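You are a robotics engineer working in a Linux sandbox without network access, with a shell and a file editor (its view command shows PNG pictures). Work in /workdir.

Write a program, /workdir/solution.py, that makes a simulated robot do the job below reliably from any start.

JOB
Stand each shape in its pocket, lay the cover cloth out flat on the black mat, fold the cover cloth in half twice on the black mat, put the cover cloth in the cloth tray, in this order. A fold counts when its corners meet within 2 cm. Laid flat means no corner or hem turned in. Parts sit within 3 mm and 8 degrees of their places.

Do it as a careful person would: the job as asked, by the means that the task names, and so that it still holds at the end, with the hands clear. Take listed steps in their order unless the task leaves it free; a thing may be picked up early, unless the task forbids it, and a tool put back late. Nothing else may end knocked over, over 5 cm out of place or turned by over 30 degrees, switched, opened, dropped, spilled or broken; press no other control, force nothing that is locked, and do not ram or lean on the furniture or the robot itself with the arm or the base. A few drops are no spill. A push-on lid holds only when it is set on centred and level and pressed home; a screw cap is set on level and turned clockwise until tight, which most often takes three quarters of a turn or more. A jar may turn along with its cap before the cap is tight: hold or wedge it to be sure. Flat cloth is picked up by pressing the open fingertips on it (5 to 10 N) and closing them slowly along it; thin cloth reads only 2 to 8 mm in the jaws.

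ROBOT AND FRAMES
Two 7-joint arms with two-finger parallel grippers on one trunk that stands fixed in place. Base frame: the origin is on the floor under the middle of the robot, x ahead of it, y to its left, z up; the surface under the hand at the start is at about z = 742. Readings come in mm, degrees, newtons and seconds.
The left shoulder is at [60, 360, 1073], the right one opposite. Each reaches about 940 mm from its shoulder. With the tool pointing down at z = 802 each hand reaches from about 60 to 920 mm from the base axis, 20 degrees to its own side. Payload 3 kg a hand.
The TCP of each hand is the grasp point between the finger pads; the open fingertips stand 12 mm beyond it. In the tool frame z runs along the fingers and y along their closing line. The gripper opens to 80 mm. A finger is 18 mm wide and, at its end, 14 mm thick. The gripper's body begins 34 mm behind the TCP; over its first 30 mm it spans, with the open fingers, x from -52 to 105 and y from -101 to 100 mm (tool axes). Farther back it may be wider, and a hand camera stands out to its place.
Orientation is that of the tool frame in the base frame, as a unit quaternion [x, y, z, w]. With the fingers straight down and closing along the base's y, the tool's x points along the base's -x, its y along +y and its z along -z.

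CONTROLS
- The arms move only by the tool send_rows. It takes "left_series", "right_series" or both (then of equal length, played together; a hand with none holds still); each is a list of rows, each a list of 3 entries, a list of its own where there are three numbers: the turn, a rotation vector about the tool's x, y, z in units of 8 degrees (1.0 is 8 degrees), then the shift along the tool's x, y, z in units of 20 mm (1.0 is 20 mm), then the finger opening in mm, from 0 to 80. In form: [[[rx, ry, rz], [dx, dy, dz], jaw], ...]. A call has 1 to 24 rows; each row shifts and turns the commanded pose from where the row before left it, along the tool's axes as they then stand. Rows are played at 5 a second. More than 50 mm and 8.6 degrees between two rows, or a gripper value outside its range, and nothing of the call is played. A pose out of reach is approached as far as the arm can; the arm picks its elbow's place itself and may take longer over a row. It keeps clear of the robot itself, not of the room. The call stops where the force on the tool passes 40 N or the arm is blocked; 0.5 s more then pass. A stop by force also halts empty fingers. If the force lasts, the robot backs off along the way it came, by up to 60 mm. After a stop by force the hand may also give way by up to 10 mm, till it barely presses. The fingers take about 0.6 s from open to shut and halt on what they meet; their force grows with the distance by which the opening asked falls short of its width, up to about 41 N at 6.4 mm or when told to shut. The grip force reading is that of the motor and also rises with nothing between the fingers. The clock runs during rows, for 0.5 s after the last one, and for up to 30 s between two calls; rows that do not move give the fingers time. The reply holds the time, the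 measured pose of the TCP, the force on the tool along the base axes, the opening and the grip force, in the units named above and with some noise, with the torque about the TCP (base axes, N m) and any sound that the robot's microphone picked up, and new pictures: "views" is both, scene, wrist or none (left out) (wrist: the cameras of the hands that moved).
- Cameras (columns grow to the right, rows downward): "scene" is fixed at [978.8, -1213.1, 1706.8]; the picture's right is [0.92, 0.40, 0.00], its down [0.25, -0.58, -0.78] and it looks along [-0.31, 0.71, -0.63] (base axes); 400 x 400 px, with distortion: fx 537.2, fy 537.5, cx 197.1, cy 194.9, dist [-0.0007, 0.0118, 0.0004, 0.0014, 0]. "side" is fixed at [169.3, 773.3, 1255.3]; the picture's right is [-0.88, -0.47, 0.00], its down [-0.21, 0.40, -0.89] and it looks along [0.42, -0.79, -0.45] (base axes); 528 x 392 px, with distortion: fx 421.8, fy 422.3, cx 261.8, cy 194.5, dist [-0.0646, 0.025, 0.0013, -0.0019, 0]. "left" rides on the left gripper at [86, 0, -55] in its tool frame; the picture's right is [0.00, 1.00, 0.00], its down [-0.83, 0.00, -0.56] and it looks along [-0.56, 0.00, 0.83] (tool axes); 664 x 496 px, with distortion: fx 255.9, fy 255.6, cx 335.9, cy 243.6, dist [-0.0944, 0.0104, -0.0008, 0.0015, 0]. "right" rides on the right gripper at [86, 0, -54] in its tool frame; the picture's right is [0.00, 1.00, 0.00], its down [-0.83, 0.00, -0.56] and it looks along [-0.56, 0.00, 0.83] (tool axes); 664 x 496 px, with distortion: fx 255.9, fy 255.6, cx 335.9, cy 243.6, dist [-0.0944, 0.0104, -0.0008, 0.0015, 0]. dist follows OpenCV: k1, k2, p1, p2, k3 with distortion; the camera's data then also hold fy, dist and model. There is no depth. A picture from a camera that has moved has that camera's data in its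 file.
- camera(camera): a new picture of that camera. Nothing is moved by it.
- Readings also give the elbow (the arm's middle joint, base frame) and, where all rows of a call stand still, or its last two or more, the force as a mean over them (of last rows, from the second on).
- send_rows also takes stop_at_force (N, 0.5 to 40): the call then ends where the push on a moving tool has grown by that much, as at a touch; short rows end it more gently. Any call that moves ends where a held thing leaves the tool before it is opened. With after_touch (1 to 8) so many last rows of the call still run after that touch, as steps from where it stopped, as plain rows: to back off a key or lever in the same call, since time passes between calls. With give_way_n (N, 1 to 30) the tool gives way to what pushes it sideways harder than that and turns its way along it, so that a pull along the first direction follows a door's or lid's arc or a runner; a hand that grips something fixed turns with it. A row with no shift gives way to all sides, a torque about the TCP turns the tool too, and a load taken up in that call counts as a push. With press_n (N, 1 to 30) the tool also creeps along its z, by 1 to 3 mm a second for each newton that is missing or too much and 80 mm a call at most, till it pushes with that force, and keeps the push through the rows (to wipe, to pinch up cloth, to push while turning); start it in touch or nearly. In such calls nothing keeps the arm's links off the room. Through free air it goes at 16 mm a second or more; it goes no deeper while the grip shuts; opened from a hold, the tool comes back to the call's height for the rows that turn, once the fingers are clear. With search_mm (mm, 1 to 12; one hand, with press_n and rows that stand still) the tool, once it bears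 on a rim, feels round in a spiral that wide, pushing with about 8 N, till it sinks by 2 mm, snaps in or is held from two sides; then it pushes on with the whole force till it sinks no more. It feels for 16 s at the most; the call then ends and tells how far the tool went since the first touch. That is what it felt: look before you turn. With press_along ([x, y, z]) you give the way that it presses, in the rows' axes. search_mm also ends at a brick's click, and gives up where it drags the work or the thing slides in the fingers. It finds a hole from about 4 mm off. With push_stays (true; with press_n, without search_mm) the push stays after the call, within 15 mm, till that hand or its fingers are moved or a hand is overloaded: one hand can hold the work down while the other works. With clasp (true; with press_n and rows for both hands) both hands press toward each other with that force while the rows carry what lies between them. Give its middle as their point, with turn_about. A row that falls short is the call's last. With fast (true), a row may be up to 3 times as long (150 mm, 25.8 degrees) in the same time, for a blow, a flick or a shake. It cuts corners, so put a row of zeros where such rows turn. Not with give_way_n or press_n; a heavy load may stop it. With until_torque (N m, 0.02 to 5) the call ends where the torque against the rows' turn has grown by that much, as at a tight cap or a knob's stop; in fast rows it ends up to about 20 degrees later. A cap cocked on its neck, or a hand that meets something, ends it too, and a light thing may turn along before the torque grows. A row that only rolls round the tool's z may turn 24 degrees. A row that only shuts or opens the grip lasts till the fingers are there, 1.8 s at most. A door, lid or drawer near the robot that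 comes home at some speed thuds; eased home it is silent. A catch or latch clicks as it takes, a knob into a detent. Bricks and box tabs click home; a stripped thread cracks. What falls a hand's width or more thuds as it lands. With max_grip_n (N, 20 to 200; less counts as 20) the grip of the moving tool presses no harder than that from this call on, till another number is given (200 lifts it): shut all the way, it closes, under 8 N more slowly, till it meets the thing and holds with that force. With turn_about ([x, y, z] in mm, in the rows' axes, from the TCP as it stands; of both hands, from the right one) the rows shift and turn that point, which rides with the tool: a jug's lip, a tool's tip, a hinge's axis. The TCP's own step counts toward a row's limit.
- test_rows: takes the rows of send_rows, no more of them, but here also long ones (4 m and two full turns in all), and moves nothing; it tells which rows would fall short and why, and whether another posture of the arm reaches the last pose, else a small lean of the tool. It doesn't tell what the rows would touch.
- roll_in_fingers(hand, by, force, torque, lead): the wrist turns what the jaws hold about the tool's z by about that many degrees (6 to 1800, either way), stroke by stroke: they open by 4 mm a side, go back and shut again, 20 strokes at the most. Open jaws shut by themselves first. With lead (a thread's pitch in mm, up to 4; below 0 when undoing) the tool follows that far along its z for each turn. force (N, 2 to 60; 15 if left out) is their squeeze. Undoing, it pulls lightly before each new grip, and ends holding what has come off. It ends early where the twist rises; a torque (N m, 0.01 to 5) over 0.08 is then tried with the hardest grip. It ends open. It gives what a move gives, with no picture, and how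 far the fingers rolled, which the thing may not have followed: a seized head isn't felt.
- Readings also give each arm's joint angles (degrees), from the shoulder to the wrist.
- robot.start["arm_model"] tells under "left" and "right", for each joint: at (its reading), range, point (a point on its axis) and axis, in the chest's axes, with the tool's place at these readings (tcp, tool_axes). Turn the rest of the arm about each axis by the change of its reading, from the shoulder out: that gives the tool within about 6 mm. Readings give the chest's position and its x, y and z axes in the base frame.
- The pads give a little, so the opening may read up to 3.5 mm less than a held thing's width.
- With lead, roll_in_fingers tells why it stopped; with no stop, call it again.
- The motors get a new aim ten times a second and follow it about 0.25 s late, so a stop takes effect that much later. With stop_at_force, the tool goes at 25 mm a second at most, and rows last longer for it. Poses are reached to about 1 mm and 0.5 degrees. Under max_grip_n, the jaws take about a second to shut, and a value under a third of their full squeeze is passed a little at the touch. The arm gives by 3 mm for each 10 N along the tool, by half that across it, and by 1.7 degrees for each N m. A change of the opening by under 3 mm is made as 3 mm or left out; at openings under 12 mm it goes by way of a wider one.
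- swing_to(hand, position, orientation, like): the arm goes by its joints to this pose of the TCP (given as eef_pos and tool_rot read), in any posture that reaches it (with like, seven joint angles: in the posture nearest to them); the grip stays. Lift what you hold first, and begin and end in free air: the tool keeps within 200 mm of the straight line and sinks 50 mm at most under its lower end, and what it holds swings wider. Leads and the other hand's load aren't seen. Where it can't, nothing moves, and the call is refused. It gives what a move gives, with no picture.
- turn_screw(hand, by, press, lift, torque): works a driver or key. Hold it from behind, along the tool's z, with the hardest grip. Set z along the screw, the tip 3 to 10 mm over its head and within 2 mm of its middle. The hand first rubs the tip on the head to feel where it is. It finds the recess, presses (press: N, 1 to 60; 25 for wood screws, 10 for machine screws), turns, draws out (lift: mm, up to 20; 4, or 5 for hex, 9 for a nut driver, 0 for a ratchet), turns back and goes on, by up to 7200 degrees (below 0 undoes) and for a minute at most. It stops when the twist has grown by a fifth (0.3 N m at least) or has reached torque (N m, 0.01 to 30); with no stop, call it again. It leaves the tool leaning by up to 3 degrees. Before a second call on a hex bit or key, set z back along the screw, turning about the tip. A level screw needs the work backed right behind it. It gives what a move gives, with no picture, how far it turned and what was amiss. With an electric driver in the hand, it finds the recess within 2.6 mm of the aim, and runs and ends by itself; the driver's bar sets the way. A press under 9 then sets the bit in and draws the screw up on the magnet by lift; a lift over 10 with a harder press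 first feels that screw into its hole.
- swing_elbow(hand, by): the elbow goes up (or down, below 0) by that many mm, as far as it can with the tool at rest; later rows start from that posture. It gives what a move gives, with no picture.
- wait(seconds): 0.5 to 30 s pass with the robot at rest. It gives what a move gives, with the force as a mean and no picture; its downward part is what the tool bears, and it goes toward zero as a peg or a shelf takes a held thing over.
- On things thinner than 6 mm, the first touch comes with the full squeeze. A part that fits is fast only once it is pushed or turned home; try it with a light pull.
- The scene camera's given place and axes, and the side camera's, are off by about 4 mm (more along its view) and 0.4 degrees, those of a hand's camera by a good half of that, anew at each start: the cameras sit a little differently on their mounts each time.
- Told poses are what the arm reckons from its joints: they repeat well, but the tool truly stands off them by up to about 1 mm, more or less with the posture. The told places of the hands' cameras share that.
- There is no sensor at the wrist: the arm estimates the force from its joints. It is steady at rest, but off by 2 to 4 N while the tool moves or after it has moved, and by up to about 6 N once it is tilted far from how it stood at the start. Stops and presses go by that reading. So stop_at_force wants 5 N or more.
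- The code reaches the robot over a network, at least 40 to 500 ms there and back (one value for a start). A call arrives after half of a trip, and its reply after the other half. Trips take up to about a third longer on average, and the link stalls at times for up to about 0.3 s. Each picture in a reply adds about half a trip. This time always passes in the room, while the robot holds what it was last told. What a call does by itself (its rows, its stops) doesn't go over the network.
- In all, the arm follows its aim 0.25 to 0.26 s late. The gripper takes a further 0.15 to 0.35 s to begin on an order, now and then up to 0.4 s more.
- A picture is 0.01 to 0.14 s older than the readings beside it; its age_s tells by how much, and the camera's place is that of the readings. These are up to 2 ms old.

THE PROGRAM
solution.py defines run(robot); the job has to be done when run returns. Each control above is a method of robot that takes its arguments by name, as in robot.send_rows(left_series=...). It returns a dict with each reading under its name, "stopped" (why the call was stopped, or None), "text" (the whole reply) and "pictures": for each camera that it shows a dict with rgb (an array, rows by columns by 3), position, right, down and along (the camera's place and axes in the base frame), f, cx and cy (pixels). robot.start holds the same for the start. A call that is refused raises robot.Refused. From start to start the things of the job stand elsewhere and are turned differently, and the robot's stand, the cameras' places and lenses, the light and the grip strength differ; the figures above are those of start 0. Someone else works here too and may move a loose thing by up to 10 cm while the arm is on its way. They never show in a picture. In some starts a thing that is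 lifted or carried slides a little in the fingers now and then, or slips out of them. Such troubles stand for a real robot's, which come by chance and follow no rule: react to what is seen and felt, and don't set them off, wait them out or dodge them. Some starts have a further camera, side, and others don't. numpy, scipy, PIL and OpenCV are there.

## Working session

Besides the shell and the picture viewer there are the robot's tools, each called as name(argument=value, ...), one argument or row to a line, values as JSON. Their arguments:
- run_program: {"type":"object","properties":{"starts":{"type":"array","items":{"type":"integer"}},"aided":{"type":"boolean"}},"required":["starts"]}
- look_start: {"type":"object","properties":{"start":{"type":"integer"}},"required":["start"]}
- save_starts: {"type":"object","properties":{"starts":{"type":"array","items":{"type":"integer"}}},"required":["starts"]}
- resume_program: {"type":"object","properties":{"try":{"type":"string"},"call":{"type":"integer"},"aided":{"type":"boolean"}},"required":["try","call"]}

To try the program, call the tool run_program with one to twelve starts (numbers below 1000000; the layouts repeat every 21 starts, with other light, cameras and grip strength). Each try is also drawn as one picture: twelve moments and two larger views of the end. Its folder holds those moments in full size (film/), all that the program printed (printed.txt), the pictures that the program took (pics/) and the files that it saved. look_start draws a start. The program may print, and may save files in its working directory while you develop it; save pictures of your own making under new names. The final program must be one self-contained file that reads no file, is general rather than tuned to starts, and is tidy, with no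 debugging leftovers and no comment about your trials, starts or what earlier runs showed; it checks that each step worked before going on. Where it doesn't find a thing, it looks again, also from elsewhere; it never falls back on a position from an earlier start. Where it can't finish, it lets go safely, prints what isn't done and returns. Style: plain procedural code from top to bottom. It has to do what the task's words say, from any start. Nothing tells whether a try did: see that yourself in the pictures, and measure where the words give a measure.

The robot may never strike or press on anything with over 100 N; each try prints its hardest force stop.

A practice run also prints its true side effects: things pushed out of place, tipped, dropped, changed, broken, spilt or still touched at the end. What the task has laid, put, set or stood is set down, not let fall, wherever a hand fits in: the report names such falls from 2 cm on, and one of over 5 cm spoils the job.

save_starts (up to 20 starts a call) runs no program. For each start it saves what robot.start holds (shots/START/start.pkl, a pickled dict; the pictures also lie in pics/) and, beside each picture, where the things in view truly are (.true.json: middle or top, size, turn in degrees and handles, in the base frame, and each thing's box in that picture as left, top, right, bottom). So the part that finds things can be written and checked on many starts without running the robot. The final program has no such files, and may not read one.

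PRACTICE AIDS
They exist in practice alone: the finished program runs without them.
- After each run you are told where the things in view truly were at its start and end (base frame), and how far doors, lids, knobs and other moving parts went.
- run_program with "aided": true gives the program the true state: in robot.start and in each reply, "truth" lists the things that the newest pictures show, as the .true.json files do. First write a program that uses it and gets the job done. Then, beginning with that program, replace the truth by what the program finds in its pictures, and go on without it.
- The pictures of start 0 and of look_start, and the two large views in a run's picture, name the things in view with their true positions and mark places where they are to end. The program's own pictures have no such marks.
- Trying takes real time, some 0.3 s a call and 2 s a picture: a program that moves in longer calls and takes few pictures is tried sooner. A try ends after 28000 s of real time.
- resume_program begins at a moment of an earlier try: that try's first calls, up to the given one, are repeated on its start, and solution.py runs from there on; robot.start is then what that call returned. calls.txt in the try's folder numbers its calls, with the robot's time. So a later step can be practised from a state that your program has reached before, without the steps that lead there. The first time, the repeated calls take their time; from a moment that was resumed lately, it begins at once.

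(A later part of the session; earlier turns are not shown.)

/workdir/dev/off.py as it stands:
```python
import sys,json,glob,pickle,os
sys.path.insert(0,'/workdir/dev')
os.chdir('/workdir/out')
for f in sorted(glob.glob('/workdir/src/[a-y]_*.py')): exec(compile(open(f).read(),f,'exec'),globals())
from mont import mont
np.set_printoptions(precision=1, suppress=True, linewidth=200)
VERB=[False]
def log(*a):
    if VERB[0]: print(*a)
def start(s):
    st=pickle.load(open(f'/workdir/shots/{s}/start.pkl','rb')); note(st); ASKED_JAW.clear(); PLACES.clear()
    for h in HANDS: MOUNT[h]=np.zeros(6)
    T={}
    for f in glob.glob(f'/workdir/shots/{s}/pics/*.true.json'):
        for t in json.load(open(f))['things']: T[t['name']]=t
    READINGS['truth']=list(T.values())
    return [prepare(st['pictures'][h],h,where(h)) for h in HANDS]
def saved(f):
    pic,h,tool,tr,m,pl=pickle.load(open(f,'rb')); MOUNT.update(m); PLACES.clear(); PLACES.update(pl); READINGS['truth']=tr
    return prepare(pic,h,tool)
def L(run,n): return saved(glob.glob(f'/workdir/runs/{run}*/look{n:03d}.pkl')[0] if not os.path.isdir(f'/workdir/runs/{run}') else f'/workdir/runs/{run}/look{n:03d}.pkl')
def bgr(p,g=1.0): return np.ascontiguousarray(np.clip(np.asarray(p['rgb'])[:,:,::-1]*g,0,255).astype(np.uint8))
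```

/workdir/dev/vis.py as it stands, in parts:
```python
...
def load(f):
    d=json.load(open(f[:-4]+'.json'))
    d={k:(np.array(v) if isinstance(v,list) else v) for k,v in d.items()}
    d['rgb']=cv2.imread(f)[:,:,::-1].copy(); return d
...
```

```bash
cd /workdir && sed -n 331,700p src/b_shapes.py; for f in dev/lg.sh dev/cs.sh dev/cl.sh dev/v1.py dev/v3.py dev/v4.py dev/v5.py dev/both.sh; do echo "== $f"; cat $f; done
```

```text
    """A grip is a closing heading on the shape, the side (90 or -90) that the camera faces, and a tilt."""
    closing, facing, tilt = grip
    spot = placed(grip_span(name, closing)[1], place)
    return tilted_pose(spot, foot + SHAPES[name]["height"] - GRIP_DEPTH, place[2] + closing + facing, tilt, jaw)


def hand_merit(name, target, width):
    """Mostly the room that the fingers have, less for a wrist turned far, a tilt or an arm folded tight."""
    twist = abs(target[3] - easy_yaw("left", target))
    spare = spare_reach("left", shifted(target, z=CARRY_Z))
    if twist > 145 or not 5 < spare < 507:
        return -np.inf
    obstacles = obstacles_for(name)
    if gap_between(obstacles[0], target[:2] + CIRCLE) < 0:
        del obstacles[0]
    parts = [rectangle(10, 8) + [0, side * (width / 2 + 8)] for side in (-1, 1)]
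    if target[4:6] @ toward(target[3]) > 5:
        parts.append(rectangle(45, 60) - [75, 0])
    room = min([gap_between(placed(part, target[[0, 1, 3]]), outline) for part in parts for outline in obstacles] + [12])
    return room - twist / 60 - norm(target[4:6]) / 4 - max(0, spare - 482) / 2


def grip_merit(name, place, grip):
    return hand_merit(name, grip_pose(name, place, TABLE_Z, grip), grip_span(name, grip[0])[0])


def like_grips(name, grip):
    """The grips that hold the shape just as the given one does."""
    return [(grip[0] + turn, *grip[1:]) for turn in range(0, 360, SHAPES[name]["period"])]


def plan_transfer(name, goal=None):
    """The merit of the best way to move a standing shape, with its grips at the start and at the goal."""
    plans = []
    for like in itertools.product(SHAPES[name]["grips"], (90, -90), (0, 25)):
        first, take = max((grip_merit(name, PLACES[name]["place"], grip), grip) for grip in like_grips(name, like))
        second, leave = first, None
        if goal is not None and like[2] == 0:
            second, leave = max((grip_merit(name, goal, grip), grip) for grip in like_grips(name, like))
        elif like[2] and spare_reach("left", pose(PLACES[name]["place"], CARRY_Z)) < 482:
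            continue
        plans.append((min(first, second + 3) + 0.2 * (first + second), take, leave))
    return max(plans, key=lambda plan: plan[0])


def holds_shape(name, grip):
    return -5 < opening("left") - grip_span(name, grip[0])[0] < 3


def look_closely(robot, name, target):
    """Reads a shape's place anew from above the given pose. Tells whether it still rests as it was thought to."""
    before = PLACES[name]
    travel(robot, "left", shifted(target, z=CARRY_Z, jaw=target[6]))
    shape = find_shape(look(robot, "left"), name)
    log('CLOSE', name, shape, true_shape(name))  #D
    if not shape:
        raise Trouble(f"the {name} is not where it was seen")
    period = SHAPES[name]["period"] if shape["side"] is None else 180
    shape["place"][2] = before["place"][2] + wrap(shape["place"][2] - before["place"][2], period)
    PLACES[name] = shape
    return norm(shape["place"] - before["place"]) < 15 and all(shape[key] == before[key] for key in ("side", "seated"))


def close_at(robot, target):
    go(robot, {"left": shifted(target, z=815, jaw=target[6])})
    go(robot, {"left": target}, step=10, stop_at_force=12)
    hold_still(robot, ["left"], [0])
    if opening("left") < 12:
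        raise Trouble("the fingers closed on nothing")


def let_go(robot):
    hold_still(robot, ["left"], [min(opening("left") + 8, 80)] * 2)
    go(robot, {"left": shifted(where("left"), z=CARRY_Z)})


def set_down(robot, name, target):
    """Lowers the held shape till it meets the table, lets go, and sees how it rests there."""
    travel(robot, "left", shifted(target, z=CARRY_Z))
    go(robot, {"left": shifted(target, up=28)}, step=25)
    move(robot, {"left": shifted(target, up=-10)}, step=5, stop_at_force=8)
    let_go(robot)
    look_closely(robot, name, pose(target, CARRY_Z, target[3]))


def seat_shape(robot, name, grip):
    """Carries the held shape to its pocket and lowers it to the pocket's floor, feeling for the way in if need be."""
    travel(robot, "left", shifted(grip_pose(name, pocket_place(name, PLACES["board"]), POCKET_FLOOR, grip), z=CARRY_Z))
    if not holds_shape(name, grip):
        raise Trouble(f"the {name} is not rightly in the fingers")
    target = grip_pose(name, pocket_place(name, track_board(look(robot, "left"))), POCKET_FLOOR, grip)
    over_rim = shifted(target, up=BOARD_TOP - POCKET_FLOOR + 16)
    go(robot, {"left": [shifted(target, z=CARRY_Z - 5), over_rim]})
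    move(robot, {"left": [shifted(over_rim, up=-4), shifted(target, up=-4)]}, step=5, stop_at_force=7)
    log('SEAT', name, (where('left') - target)[:6], true_shape(name))  #D
    if where("left")[2] > target[2] + 3:
        hold_still(robot, ["left"], [0] * 3, press_n=8, search_mm=4)
        log('SEARCHED', name, (where('left') - target)[:6])  #D
    if where("left")[2] > target[2] + 9:
        raise Trouble(f"the {name} does not go into its pocket")


def centre_shape(robot, name, grip):
    """Checks from above that a shape stands in its pocket, and sets it right if it stands askew there."""
    for _ in range(2):
        picture = look(robot, "left")
        pocket = pocket_place(name, track_board(picture))
        shape = find_shape(picture, name)
        if not (shape and shape["seated"]):
            raise Trouble(f"the {name} is not seen in its pocket")
        PLACES[name] = shape
        miss = shape["place"] - pocket
        miss[2] = 0 if is_round(name) else wrap(miss[2], SHAPES[name]["period"])
        log('CENTRE', name, miss, '%.2f' % shape['misfit'], 'true', true_miss(name))  #D
        if norm(miss[:2]) < 1.8 and abs(miss[2]) < 4.5:
            break
        close_at(robot, grip_pose(name, pocket + miss, POCKET_FLOOR, grip))
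        target = grip_pose(name, pocket, POCKET_FLOOR, grip)
        move(robot, {"left": [shifted(where("left"), up=2), shifted(target, up=2), target]}, stop_at_force=10)
        let_go(robot)
    CENTRED.add(name)


def transfer_shape(robot, name, keep_out=()):
    """Moves a standing shape into its pocket; or aside, if it stands in the given areas or too near the shoulder."""
    merit, take, leave = plan_transfer(name, None if keep_out else pocket_place(name, PLACES["board"]))
    log('TRANSFER', name, merit, take, leave)  #D
    if merit == -np.inf:
        raise Trouble(f"the {name} is out of reach")
    jaw = grip_span(name, take[0])[0] + float(np.clip(grip_merit(name, PLACES[name]["place"], take) + 3, 8, 14))
    if not look_closely(robot, name, grip_pose(name, PLACES[name]["place"], TABLE_Z, take, jaw)):
        return
    CENTRED.discard(name)
    start = grip_pose(name, PLACES[name]["place"], PLACES[name]["foot"], take)
    close_at(robot, start)
    if leave:
        try:
            seat_shape(robot, name, leave)
            let_go(robot)
            centre_shape(robot, name, leave)
            return
        except Trouble:
            if ASKED_JAW["left"] > 0 or opening("left") < 12:
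                raise
    spot = free_spot(name, keep_out=keep_out)
    yaw = np.clip(start[3], easy_yaw("left", spot) - 110, easy_yaw("left", spot) + 110)
    set_down(robot, name, tilted_pose(spot, TABLE_Z + SHAPES[name]["height"] - GRIP_DEPTH, yaw, take[2]))
    if leave:
        raise Trouble(f"the {name} had to be put down again")


def fallen_grip(name, turn, tilt):
    """A grip on a fallen shape: across the end that is to be its top if the camera is down, else in the middle."""
    shape = PLACES[name]
    length, width, height = np.ptp(body(name, shape["side"]), axis=0)
    yaw = shape["place"][2] + turn
    spot = shape["place"][:2] - toward(yaw) * (length / 2 - GRIP_DEPTH) * (tilt < 0)
    return tilted_pose(spot, shape["foot"] + max(height / 2, 17 + abs(tilt) / 10), yaw, tilt, (length if turn % 180 else width) + 14)


def raise_shape(robot, name, keep_out=()):
    """Tips a fallen shape upright. Without room for that, or if it is only in the way, it is laid down elsewhere."""
    options = [(turn, tilt) for turn in (0, 90, 180, 270) for tilt in (0, 25)] + ([] if keep_out else [(0, -20), (180, -20)])
    grips = [fallen_grip(name, *option) for option in options]
    merits = [hand_merit(name, grip, grip[6] - 14) + 12 * (tilt < 0) for grip, (_, tilt) in zip(grips, options)]
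    turn, tilt = options[int(np.argmax(merits))]
    log('RAISE', name, turn, tilt, np.array(merits))  #D
    if max(merits) == -np.inf:
        raise Trouble(f"the {name} is out of reach")
    if not look_closely(robot, name, fallen_grip(name, turn, tilt)):
        return
    start = fallen_grip(name, turn, tilt)
    close_at(robot, start)
    spot = free_spot(name, 40 if keep_out else 110, keep_out)
    if tilt < 0:
        set_down(robot, name, tilted_pose(spot, TABLE_Z + SHAPES[name]["height"] - GRIP_DEPTH, -70, 57))
    else:
        set_down(robot, name, tilted_pose(spot, start[2] - PLACES[name]["foot"] + TABLE_Z, -(turn % 180), tilt))


def pocket_distance(name, board):
    return norm(pocket_place(name, board)[:2] - shoulder("left")[:2])


def seated_grip(name, boards):
    """The merit of the best grip on a shape in its pocket, for all these places of the board, and that grip."""
    likes = itertools.product(SHAPES[name]["grips"], (90, -90), [0])
    return max((min(grip_merit(name, pocket_place(name, board), grip) for board in boards), grip)
               for like in likes for grip in like_grips(name, like))


def hover_over_pocket(robot, name, grip):
    target = grip_pose(name, pocket_place(name, PLACES["board"]), POCKET_FLOOR, grip)
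    travel(robot, "left", shifted(target, z=CARRY_Z, jaw=grip_span(name, grip[0])[0] + 9))


def drag_board(robot, goal):
    """Slides the board to a place, holding it by a shape that already stands in it."""
    board = PLACES["board"]
    goal = np.append(goal[:2], board[2] + wrap(goal[2] - board[2]))
    way = heading(goal - board)
    handles = []
    for name in seated_shapes():
        ahead, aside = placed(pocket_place(name, board)[:2] - board[:2], (0, 0, -way))
        merit, grip = seated_grip(name, (board, (board + goal) / 2, goal))
        slack = 30 - ahead / 5 if is_round(name) else 5 * (name in ("oval", "hexagon"))
        handles.append((merit - abs(aside) / 15 - slack, name, grip))
    merit, name, grip = max(handles, default=(-np.inf, None, None))
    log('DRAG', board, goal, merit, name, grip)  #D
    if merit == -np.inf:
        raise Trouble("the board cannot be got hold of")
    hover_over_pocket(robot, name, grip)
    start = grip_pose(name, pocket_place(name, track_board(look(robot, "left"))), POCKET_FLOOR, grip)
    close_at(robot, shifted(start, z=BOARD_TOP + 21))
    CENTRED.discard(name)
    end = grip_pose(name, pocket_place(name, goal), POCKET_FLOOR, grip)
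    move(robot, {"left": shifted(end, z=where("left")[2])}, step=8, stop_at_force=20)
    PLACES["board"] = goal + (where("left") - end)[[0, 1, 3]]
    let_go(robot)
    board, share = locate_board(look(robot, "left"))
    log('BOARD dragged', board, share, truth('shape board').get('centre'), truth('shape board').get('yaw'))  #D
    if share < 0.45 or norm((board - PLACES["board"])[:2]) > 40:
        PLACES["board unsure"] = True
        raise Trouble("the board is not where it was dragged")
    PLACES["board"] = board
    centre_shape(robot, name, grip)


def mat_overlap(outline):
    return max(0.0, 8 - gap_between(outline, mat_outline()))


def bring_board_nearer(robot, names):
    """One step toward having these shapes' pockets within reach: clears the board's way, or drags it."""
    board = PLACES["board"]
    plans = []
    for shift in itertools.product(range(-260, 1, 10), range(-60, 51, 10), (-15, 0, 15)):
        goal = board + shift
        if max(pocket_distance(name, goal) for name in names) < UPRIGHT_REACH - 15:
            swept = hull(np.vstack([placed(BOARD, board), placed(BOARD, goal)]))
            in_way = [name for name in loose_shapes() if gap_between(footprint(name), swept) < 14]
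            cost = norm(shift) + abs(shift[2]) + 30 * len(in_way)
            plans.append((cost + 10 * (mat_overlap(swept) + mat_overlap(placed(BOARD, goal))), shift, in_way, swept))
    if not plans:
        raise Trouble("the board is out of reach")
    _, shift, in_way, swept = min(plans, key=lambda plan: plan[0])
    standing = [name for name in in_way if PLACES[name]["side"] is None]
    if standing:
        transfer_shape(robot, max(standing, key=lambda name: plan_transfer(name)[0]), [swept])
    elif in_way:
        raise_shape(robot, in_way[0], [swept])
    else:
        drag_board(robot, board + shift)


def settle_board(robot):
    """Leaves the board close to where it belongs, and as far off the mat as that allows."""
    home = PLACES["board home"]
    shifts = itertools.product(range(-36, 37, 6), range(-36, 37, 6), range(-18, 19, 6))
    goal = min((home + shift for shift in shifts if norm(shift[:2]) <= 37),
               key=lambda place: mat_overlap(placed(BOARD, place)) + norm(place - home) / 8)
    for leeway in (12, 15, 20, np.inf):
        board = PLACES["board"]
        if (norm((board - home)[:2]) < 44 and abs(wrap(board[2] - home[2])) < 24
                and mat_overlap(placed(BOARD, board)) < mat_overlap(placed(BOARD, goal)) + leeway):
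            return
        drag_board(robot, goal)
    raise Trouble("the board is not back in its place")


def next_shape_step(robot):
    """Does the most pressing thing for the shapes in sight. Tells whether there was anything to do."""
    board = PLACES["board"]
    fallen = [name for name in loose_shapes() if PLACES[name]["side"] is not None]
    on_board = [name for name in fallen if gap_between(footprint(name), placed(BOARD, board)) < 0]
    waiting = [name for name in SHAPES if PLACES[name] and name not in fallen + list(CENTRED & set(seated_shapes()))]
    near = [name for name in waiting if pocket_distance(name, board) < UPRIGHT_REACH]
    unchecked = [name for name in near if PLACES[name]["seated"]]
    if on_board:
        raise_shape(robot, on_board[0], [placed(BOARD, board)])
    elif unchecked:
        _, grip = seated_grip(unchecked[0], [board])
        hover_over_pocket(robot, unchecked[0], grip)
        centre_shape(robot, unchecked[0], grip)
    elif near:
        merits = [plan_transfer(name, pocket_place(name, board))[0] - SHAPES[name]["height"] / 4 for name in near]
        transfer_shape(robot, near[int(np.argmax(merits))])
    elif fallen:
        raise_shape(robot, fallen[0])
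    elif waiting:
        bring_board_nearer(robot, waiting)
    return bool(fallen or waiting)


def stand_shapes(robot):
    """Goes on until a fresh survey shows every shape in its pocket."""
    for _ in range(16):
        try:
            survey(robot)
            if len(CENTRED & set(seated_shapes())) == len(SHAPES):
                settle_board(robot)
                return
            for _ in range(20):
                if not next_shape_step(robot):
                    break
        except Trouble as trouble:
            print("Looking again:", trouble)
            log('TROUBLE', trouble)  #D
            if ASKED_JAW.get("left") == 0 and opening("left") > 12:
                move(robot, {"left": shifted(where("left"), z=TABLE_Z)}, step=10, stop_at_force=8)
                let_go(robot)
    raise Trouble("not all shapes are in their pockets with the board in its place")
== dev/lg.sh
#!/bin/bash
# lg.sh run regex [width]
grep -E "$2" /workdir/runs/$1/log.txt | if [ -z "$MV" ]; then grep -v -E " (mv|jaw) [lr] "; else cat; fi | sed "s/array//g; s/'//g; s/np.float64//g; s/\(\.[0-9][0-9]\)[0-9]*/\1/g; s/\.0\b//g; s/  */ /g; s/, side: None//; s/the commanded pose.*//" | cut -c1-${3:-170}
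== dev/cs.sh
#!/bin/bash
/workdir/dev/cl.sh $1 "VIEW|FLAT|PINCHED|STRETCHED|TROUBLE|INTRAY|CHOSE" 40 | sed -E 's/VIEW \(\[\[[^]]*\]\],/(/; s/ #[0-9]+ CHOSE (-?[0-9]+)[^TF]*([TF])(rue|alse)/ \1\2/; s/\.[0-9]*( |\])/\1/g; s/FLAT\? //; s/TROUBLE.*Trouble:/!!/'
== dev/cl.sh
#!/bin/bash
for r in /workdir/runs/$1*; do echo == $(basename $r); /workdir/dev/lg.sh $(basename $r) "${2:-VIEW|FLAT|PINCHED|STRETCHED|TROUBLE|INTRAY}" 400 | sed -E 's/^ *[0-9.]+ [0-9]+ //; s/(PINCHED \[[^]]*\]).*/\1/; s/(FLAT\? [0-9]? ?)\[\[.*\]\] /\1/; s/, /,/g; s/\],\[/ /g; s/^#[0-9]+ (FLAT|PINCHED|STRETCHED)/\1/; s/PINCHED/P/; s/STRETCHED/gap/' | cut -c1-200 | tr '\n' ' ' | sed -E 's/ (#[0-9]+ (VIEW|INTRAY))/\n\1/g' | head -${3:-14}; echo; done
== dev/v1.py
# v1.py RUNPREFIX [cell]: top views at each VIEW line
exec(open('/workdir/dev/off.py').read())
import re
cell=float(sys.argv[2]) if len(sys.argv)>2 else 1.6
def top(pics,m,cell=1.6,half=270,z=746):
    g=floor_grid(m-half,m+half,cell,z); num=0; den=0
    for p in pics:
        w=(sample(p,p['free'],g)>0.99)*(1/np.linalg.norm(g-p['position'],axis=2)*300)**40
        c=sample(p,p['colour'],g); cm=colour_mask(p,CLOTH_COLOUR)
        num=num+w[...,None]*c*(170/np.median(p['colour'][...,2][cm]) if cm.any() else 1); den=den+w
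    return np.clip(num/(den[...,None]+1e-30),0,255).astype(np.uint8)[:,:,::-1].copy()
if __name__=='__main__' and len(sys.argv)>1:
  rows=[]
  for r in sorted(sum([glob.glob('/workdir/runs/'+a+'*') for a in sys.argv[1].split(',')],[])):
    lines=open(r+'/log.txt').read().split('\n'); ims=[]
    looks=sorted(int(f.split('look')[1][:-4]) for f in glob.glob(r+'/look*.pkl'))
    for i,l in enumerate(lines):
        if ' VIEW ' not in l: continue
        n=int(l.split('#')[1].split()[0])
        pics=[saved(r+'/look%03d.pkl'%k) for k in [k for k in looks if k<=n][-4:]]
        m=PLACES['mat']; im=top(pics,m,cell)
        px=lambda q:tuple(int(v) for v in ((np.array(q[:2])-(m-270))/cell)[::-1])
        try:
            for q in cloth_outline(pics,745,m)[::3]: cv2.circle(im,px(q),0,(0,255,255))
        except Trouble: pass
        for k in truth('cover cloth').get('own_corners',[]): cv2.circle(im,px(k),4,(0,0,255) if k[2]<752 else (0,255,0),1)
        for l2 in lines[i+1:i+4]:
            if 'CHOSE' in l2:
                for a in re.findall(r'\[\s*(-?[\d.]+)\s*,?\s+(-?[\d.]+)\s*\]',l2): cv2.drawMarker(im,px(np.array(a,float)),(255,255,255),0,8)
        im=im[::-1,::-1].copy(); cv2.putText(im,r.split('/')[-1]+' #%d'%n,(5,14),0,0.45,(0,0,255),1); ims.append(im)
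    rows.append(ims)
  W=min(max(map(len,rows)),int(sys.argv[3]) if len(sys.argv)>3 else 6); allim=[]
  for ims in rows: allim+=ims+[ims[0]*0]*(-len(ims)%W) if ims else []
  mont(allim,W,'m1.png')
== dev/v3.py
# v3.py RUN n1,n2,... [cols] : raw looks, enlarged
import sys; A=sys.argv[1:]; sys.argv=sys.argv[:1]
exec(open('/workdir/dev/off.py').read())
ims=[]
for spec in A[0].split(';'):
  r,ns=spec.split(':')
  looks=sorted(int(f.split('look')[1][:-4]) for f in glob.glob('/workdir/runs/'+r+'/look*.pkl'))
  for n in looks:
    p=saved('/workdir/runs/'+r+'/look%03d.pkl'%n); z=p['tool'][2]
    if not eval(ns): continue
    im=bgr(p,1.5)[40:400,152:512].copy(); cv2.putText(im,r+' #%d %s'%(n,p['hand']),(5,14),0,0.45,(0,0,255),1); ims.append(im)
mont(ims,int(A[1]) if len(A)>1 else 4,'m1.png')
== dev/v4.py
# v4.py "RUN:cond;..." [cols] [top,bottom,left,right] [scale]: crops round the fingertips
import sys; A=sys.argv[1:]; sys.argv=sys.argv[:1]
exec(open('/workdir/dev/off.py').read())
box=[int(v) for v in (A[2] if len(A)>2 else '200,440,212,452').split(',')]; sc=float(A[3]) if len(A)>3 else 1.25
ims=[]
for spec in A[0].split(';'):
  r,ns=spec.split(':')
  for n in sorted(int(f.split('look')[1][:-4]) for f in glob.glob('/workdir/runs/'+r+'/look*.pkl')):
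    p=saved('/workdir/runs/'+r+'/look%03d.pkl'%n); z=p['tool'][2]
    if not eval(ns): continue
    im=cv2.resize(bgr(p,1.7)[box[0]:box[1],box[2]:box[3]],None,fx=sc,fy=sc,interpolation=cv2.INTER_CUBIC if sc>1 else cv2.INTER_AREA); cv2.putText(im,r[:3]+' #%d %s'%(n,p['hand'][0]),(5,14),0,0.45,(0,0,255),1); ims.append(im)
mont(ims,int(A[1]) if len(A)>1 else 4,'m1.png')
== dev/v5.py
import sys,glob,cv2,numpy as np
fs=sorted(glob.glob('/workdir/runs/'+sys.argv[1]+'/snap_*.png')); c=int(sys.argv[2])
ims=[cv2.imread(f) for f in fs]; ims+=[ims[0]*0]*(-len(ims)%c)
cv2.imwrite('/workdir/out/m1.png',np.vstack([np.hstack(ims[k:k+c]) for k in range(0,len(ims),c)]))
== dev/both.sh
#!/bin/bash
# both.sh RUN cond cols : snaps above, looks below
cd /workdir; python3 dev/v5.py $1 8; cp out/m1.png /tmp/a.png; python3 dev/v4.py "$1:${2:-n>0}" ${3:-6} "${4:-60,400,162,502}" ${5:-0.75}
python3 -c "
import cv2,numpy as np
a,b=cv2.imread('/tmp/a.png'),cv2.imread('/workdir/out/m1.png'); a=cv2.resize(a,(b.shape[1],a.shape[0]*b.shape[1]//a.shape[1]),interpolation=cv2.INTER_AREA); cv2.imwrite('/workdir/out/m1.png',np.vstack([a,b]))"
```

```bash
cd /workdir && ls runs | tail -14; for r in 046_start5 053_start5 054_start5; do echo == $r; dev/lg.sh $r "VIEW|FLAT|TRIAL|INTRAY" 250 | tail -12; done; python3 - <<'E'
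import pickle,glob
f=sorted(glob.glob('/workdir/runs/054_start5/look*.pkl'))[-1]
print([t for t in pickle.load(open(f,'rb'))[3] if 'cloth' in t['name']])
E
```

```text
045_start3
045_start5
046_start13
046_start16
046_start2
046_start5
047_start5
048_start5
049_start5
050_start5
051_start5
052_start5
053_start5
054_start5
== 046_start5
 165 343 #96 VIEW ([[460, -259, 743], [769, -253, 744], [776, 110, 752], [472, 100, 743]], 0.88, 758)
 165 344 #96 FLAT? [[ 803.2 114.4] [ 460.8 103.3] [ 453.8 -254.3] [ 794.2 -256.3]] [342.5 357.7 340.3 370.8] 14.82 889
 198 416 #116 VIEW ([[383, -251, 681], [706, -238, 743], [685, 135, 743], [391, 108, 663]], 0.84, 746)
 198 416 #116 FLAT? draw [289.3 364. 308. 376.6] 6.40 [111.6 -18. ]
 220.7 443 #129 VIEW ([[430, -250, 743], [804, -256, 743], [805, 117, 743], [432, 112, 743]], 0.98, 749)
 220.7 444 #129 FLAT? draw [373.6 364.5 375.3 373.6] 6.53 [ 2.9 -2.1]
 220.7 444 #129 FLAT? [[ 806.5 119.3] [ 433. 112.5] [ 431. -252. ] [ 806.3 -254.3]] [373.6 364.5 375.3 373.6] 6.53 989
 248 503 #147 VIEW ([[636, -261, 743], [641, -258, 747], [641, 116, 743], [636, 112, 743]], 0.5, 756)
 248 503 #147 FLAT? 1 [[ 647.2 119.5] [ 456.1 112.4] [ 459. -256.9] [ 642.6 -261.6]] [191.3 369.4 183.6 381.2] 8.15
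 282.7 599 #166 VIEW ([[587, -57, 743], [630, -63, 743], [627, -58, 743], [566, -37, 775]], 0.28, 775)
 282.7 600 #166 FLAT? 2 [[ 629.1 -44.7] [ 433.5 -45.9] [ 450.9 -246.8] [ 639.2 -245.4]] [195.6 201.6 188.3 201. ] 16.87
 313 678 #179 INTRAY ([[603, -363, 741], [674, -449, 745], [675, -433, 754], [594, -345, 762]], 0.28, 781)
== 053_start5
 270.9 36 #6 TRIAL hang [(3.1, 24, 0), (2.3, 23, 0)] [[363, -160, 772], [330, -159, 785], [397, -169, 786], [382, -158, 774]]
 274.7 58 #9 TRIAL edge [(3.1, 24, 0), (2.5, 25, 1)] [[380, -170, 652], [361, -161, 650], [402, -178, 666], [394, -165, 653]]
 277.5 73 #12 TRIAL laid [(3.2, 24, 1), (2.5, 24, 3)] [[449, -170, 745], [446, -166, 749], [461, -178, 743], [448, -167, 745]]
 286.7 95 #21 VIEW ([[451, -171, 745], [447, -168, 749], [462, -178, 743], [450, -168, 745]], 0.26, 757)
 286.7 95 #21 FLAT? 2 [[ 628.1 21.4] [ 440.2 14.3] [ 446.7 -177.2] [ 633.9 -167.7]] [188. 191.6 187.5 189.2] 8.31
 307.6 133 #33 VIEW ([[565, -101, 745], [569, -98, 748], [555, -110, 743], [568, -101, 744]], 0.26, 757)
 307.6 134 #33 FLAT? 3 [[ 749.8 -130.1] [ 558.1 -91.8] [ 527.5 -278.5] [ 708.8 -312.2]] [195.5 189.2 184.5 186.6] 11.43
 321.6 169 #39 TRIAL shut [(79.9, 0, 0), (2, 25, 2)] [[567, -104, 746], [571, -115, 749], [555, -112, 743], [568, -103, 745]]
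 325.2 191 #42 TRIAL rim [(79.9, 0, 0), (2, 24, 1)] [[539, -254, 745], [548, -270, 749], [526, -262, 743], [539, -253, 744]]
 328.4 209 #44 TRIAL down [(79.9, 0, 0), (2, 25, 2)] [[511, -369, 746], [523, -386, 752], [495, -379, 745], [506, -369, 746]]
 335.4 219 #48 TRIAL tray [(79.9, 0, 0), (79.9, 0, 2)] [[511, -369, 746], [523, -384, 752], [495, -379, 745], [506, -369, 746]]
== 054_start5
 317.9 135 #5 TRIAL 34 [(79.9, 0, 0), (32.6, 1, 15)] [[565, -105, 745], [568, -103, 749], [555, -114, 743], [568, -105, 745]]
 319.8 143 #7 TRIAL 24 [(79.9, 0, 0), (21.8, 0, 3)] [[564, -107, 745], [567, -107, 748], [555, -116, 743], [568, -107, 745]]
 321.5 151 #9 TRIAL 15 [(79.9, 0, 0), (13.1, 5, 14)] [[564, -107, 745], [566, -109, 748], [555, -116, 743], [568, -107, 745]]
 323.1 159 #11 TRIAL shut [(79.9, 0, 0), (7.4, 27, 5)] [[565, -107, 745], [566, -112, 748], [555, -115, 743], [568, -106, 745]]
 326.7 178 #14 TRIAL rim [(79.9, 0, 0), (2.7, 23, 2)] [[525, -284, 744], [521, -292, 746], [518, -292, 741], [528, -284, 743]]
 329.9 192 #16 TRIAL down [(79.9, 0, 0), (2.9, 24, 6)] [[510, -385, 748], [501, -397, 750], [507, -386, 745], [511, -385, 747]]
 337 206 #20 TRIAL tray [(79.9, 0, 0), (79.7, 0, 1)] [[510, -385, 748], [501, -397, 750], [507, -387, 745], [511, -385, 747]]
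[{'name': 'cover cloth', 'centre': [571.0, -496.0, 747.0], 'corners': [[636.0, -615.0, 750.0], [688.0, -436.0, 745.0], [510.0, -385.0, 748.0], [464.0, -563.0, 746.0]], 'top_z': 765.0, 'own_corners': [[510.0, -385.0, 748.0], [501.0, -397.0, 750.0], [507.0, -387.0, 745.0], [511.0, -385.0, 747.0]], 'lies_open': 0.26}, {'name': 'cloth tray', 'top': [572.0, -492.0, 744.0], 'size': [244.0, 244.0], 'yaw': -102.0}, {'name': 'cloth tray', 'centre': [572.0, -492.0, 757.0], 'size': [250.0, 250.0, 35.0], 'yaw': -102.0, 'tilt': 0, 'foot_top_z': [740.0, 775.0]}]
```

```bash
cd /workdir && dev/cs.sh 045 | head -50; dev/cs.sh 046 | head -50; python3 dev/v1.py 046 2.4 8
```

```text
== 045_start16
#24 (0.28,797) [288 171 193 161] 28 -108F P [1.6,3] gap 200.60
#43 (0.68,771) [352 255 357 281] 40 -22T P [2.2,2] gap 218.50
#62 (0.7,779) [338 309 353 253] 10 11T P [30,30] #68 TROUBLE the cloth is not in the fingers
#80 (0.7,778) [336 310 350 257] 10 14T P [11.3,14] #86 TROUBLE the cloth is not in the fingers
#98 (0.68,778) [325 313 347 258] 11 18T P [2.2,6] gap 282.90
#117 (0.7,767) [343 256 342 310 ] 20 -22T P [2.2,1] gap 226 #130 !! the cloth does not lie flat |  
== 045_start2
#24 (0.29,807) [247 147 226 173] 37 #24 TROUBLE the cloth offers no hold for both hands
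#35 (0.29,807) [254 151 219 164] 27 #35 TROUBLE the cloth offers no hold for both hands
#46 (0.29,807) [254 151 217 167] 28 #46 TROUBLE the cloth offers no hold for both hands
#57 (0.29,807) [254 151 217 166] 28 #57 TROUBLE the cloth offers no hold for both hands
#70 (0.29,807) [255 149 218 163] 29 #70 TROUBLE the cloth offers no hold for both hands
#83 (0.29,807) [255 150 217 165 ] 28 #83 !! the cloth does not lie flat |  
== 045_start3
#24 (0.23,804) [209 105 215 178] 45 -72T P [30.9,29] #30 TROUBLE the cloth is not in the fingers
#41 (0.24,803) [212 105 224 185 ] 46 -77T P [10.7,2] gap 361.30
#60 (0.44,785) [317 84 282 470] 60 -30T P [3.4,4] gap 340.00
#79 (0.86,764) [322 371 343 352] 26 -45T P [1.8,1] gap 321.70
#98 (0.91,754) [340 373 338 372 ] 3 12T P [1.8,1] gap 348.10
#119 (0.86,765) [306 372 306 373] 18.08
#131 (0.99,765) [375 370 376 371 ] 15 -1T P [1.8,1] gap 346 #144 !! the cloth does not lie flat |  
== 045_start5
#24 (0.28,809) [259 213 203 118] 33 -95F P [2,1] gap 369.20
#43 (0.87,763) [387 359 286 382 ] 31 8T P [2.2,2] gap 346.30
#64 (0.84,752) [307 373 302 366] 11.04
#76 (0.99,751) [378 372 373 362] 8 8T P [2.2,2] gap 347.30
#95 (0.91,757) [345 365 338 373] 8 -3T P [2.2,2] gap 342.60
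#116 (0.85,747) [307 373 306 376] 9.91
#128 (0.91,747) [332 367 327 374] 9 -29F P [2.2,2] gap 351.10
#147 (0.92,770) [352 376 337 374 ] 7 9T P [2.2,2] gap 348.80
#168 (0.84,746) [306 374 307 376] 8 #174 !! the cloth does not lie flat |  
== 046_start13
#24 (0.28,810) [241 184 244 135] 45 260 -67F P [2.2,2] gap 192.90
#46 (0.5,794) [254 298 269 241] 32 486 -17T P [2.2,2] gap 348.20
#68 (0.72,772) [339 320 289 335] 29 710 -41T P [6.5,2] gap 336.70
#89 (0.75,764) draw [298 332 306 336] 22 [109 19]
#101 (0.9,764) draw [373 335 376 330] 20 [2 1] FLAT? [373 335 376 330] 20 890 15T P [6.1,2] gap 316.00
#121 (0.82,780) [329 338 344 333] 28 809 -16T P [2.5,2] gap 309.70
#141 (0.91,773) [338 372 343 370] 21 899 23T P [2.2,6] gap 310.50
#161 (0.77,773) [333 325 314 334 ] 10 758 11T P [2.2,2] gap 297 #175 !! the cloth does not lie flat |  
== 046_start16
#25 (0.28,797) [286 172 194 160] 29 260 -17T P [2.7,4] gap 239.70
#45 (0.77,776) [300 367 292 357] 31 765 -4T P [2.2,2] gap 345 #60 TROUBLE a hand did not get to its place
#76 (0.85,757) [309 369 301 367] 18 796 -13F P [2.4,2] gap 345.30
#96 (0.89,773) [337 371 339 373] 18 904 -0T P [2.2,4] gap 345 #111 TROUBLE a hand did not get to its place
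#127 (0.84,752) [298 368 304 373] 7 797 -17F P [4.6,2] gap 346.00
#147 (0.96,761) [362 373 366 368] 15 961 -15T P [1.9,2] gap 521 #156 TROUBLE the cloth is not in the fingers
#170 (0.21,784) [167 280 164 247] 57 185 2T P [5.7,3] gap 316 #184 !! the cloth does not lie flat |  
== 046_start2
#24 (0.29,807) [254 152 216 165] 29 264 -43T P [2.2,10] gap 288.70
#45 (0.54,782) [236 291 284 278] 31 519 -45T P [2.2,2] gap 334.70
#65 (0.84,763) [300 349 341 373] 10 825 -73T P [2,1] gap 328.80
#85 (0.86,761) [318 374 325 361] 13 844 -30T P [2,2] gap 342.80
#105 (0.84,755) draw [306 366 306 372 ] 18 [104 -8]
#117 (0.98,756) draw [375 368 374 366 ] 23 [4 1] FLAT? [375 368 374 366 ] 23 976 -24T P [2.2,2] gap 341.90
#137 (0.89,762) [331 363 341 363] 20 874 -47T P [2,2] gap 339.80
#157 (0.85,748) draw [308 370 304 369] 8 [103 10]
#169 (0.99,753) draw [376 368 372 369] 13 [ 5 -0] FLAT? [376 368 372 369] 13 983 -37T P [2,1] gap 347 #183 !! the cloth does not lie flat |  
== 046_start5
#24 (0.28,809) [258 212 206 119] 35 265 -35T P [2.3,2] gap 268.70
#44 (0.69,774) [298 354 258 365] 31 695 -7T P [2,2] gap 344.60
#64 (0.84,764) draw [306 368 302 368 ] 27 [104 13]
#76 (0.98,759) draw [376 370 372 364] 19 [3 0] FLAT? [376 370 372 364] 19 977 -4T P [2,2] gap 347.40
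#96 (0.88,758) [342 357 340 370] 14 889 -40T P [2,2] gap 344.70
#116 (0.84,746) draw [289 364 308 376] 6 [111 -18 ]
#129 (0.98,749) draw [373 364 375 373] 6 [ 2 -2] FLAT? [373 364 375 373] 6 989 P [1.8,2]
#147 (0.5,756) 1 [191 369 183 381] 8 P [2.5,2]
#166 (0.28,775) 2 [195 201 188 201 ] 16 P [1]
#179 INTRAY ([[603,-363,741 674,-449,745 675,-433,754 594,-345,762]],0.28,781) 
```

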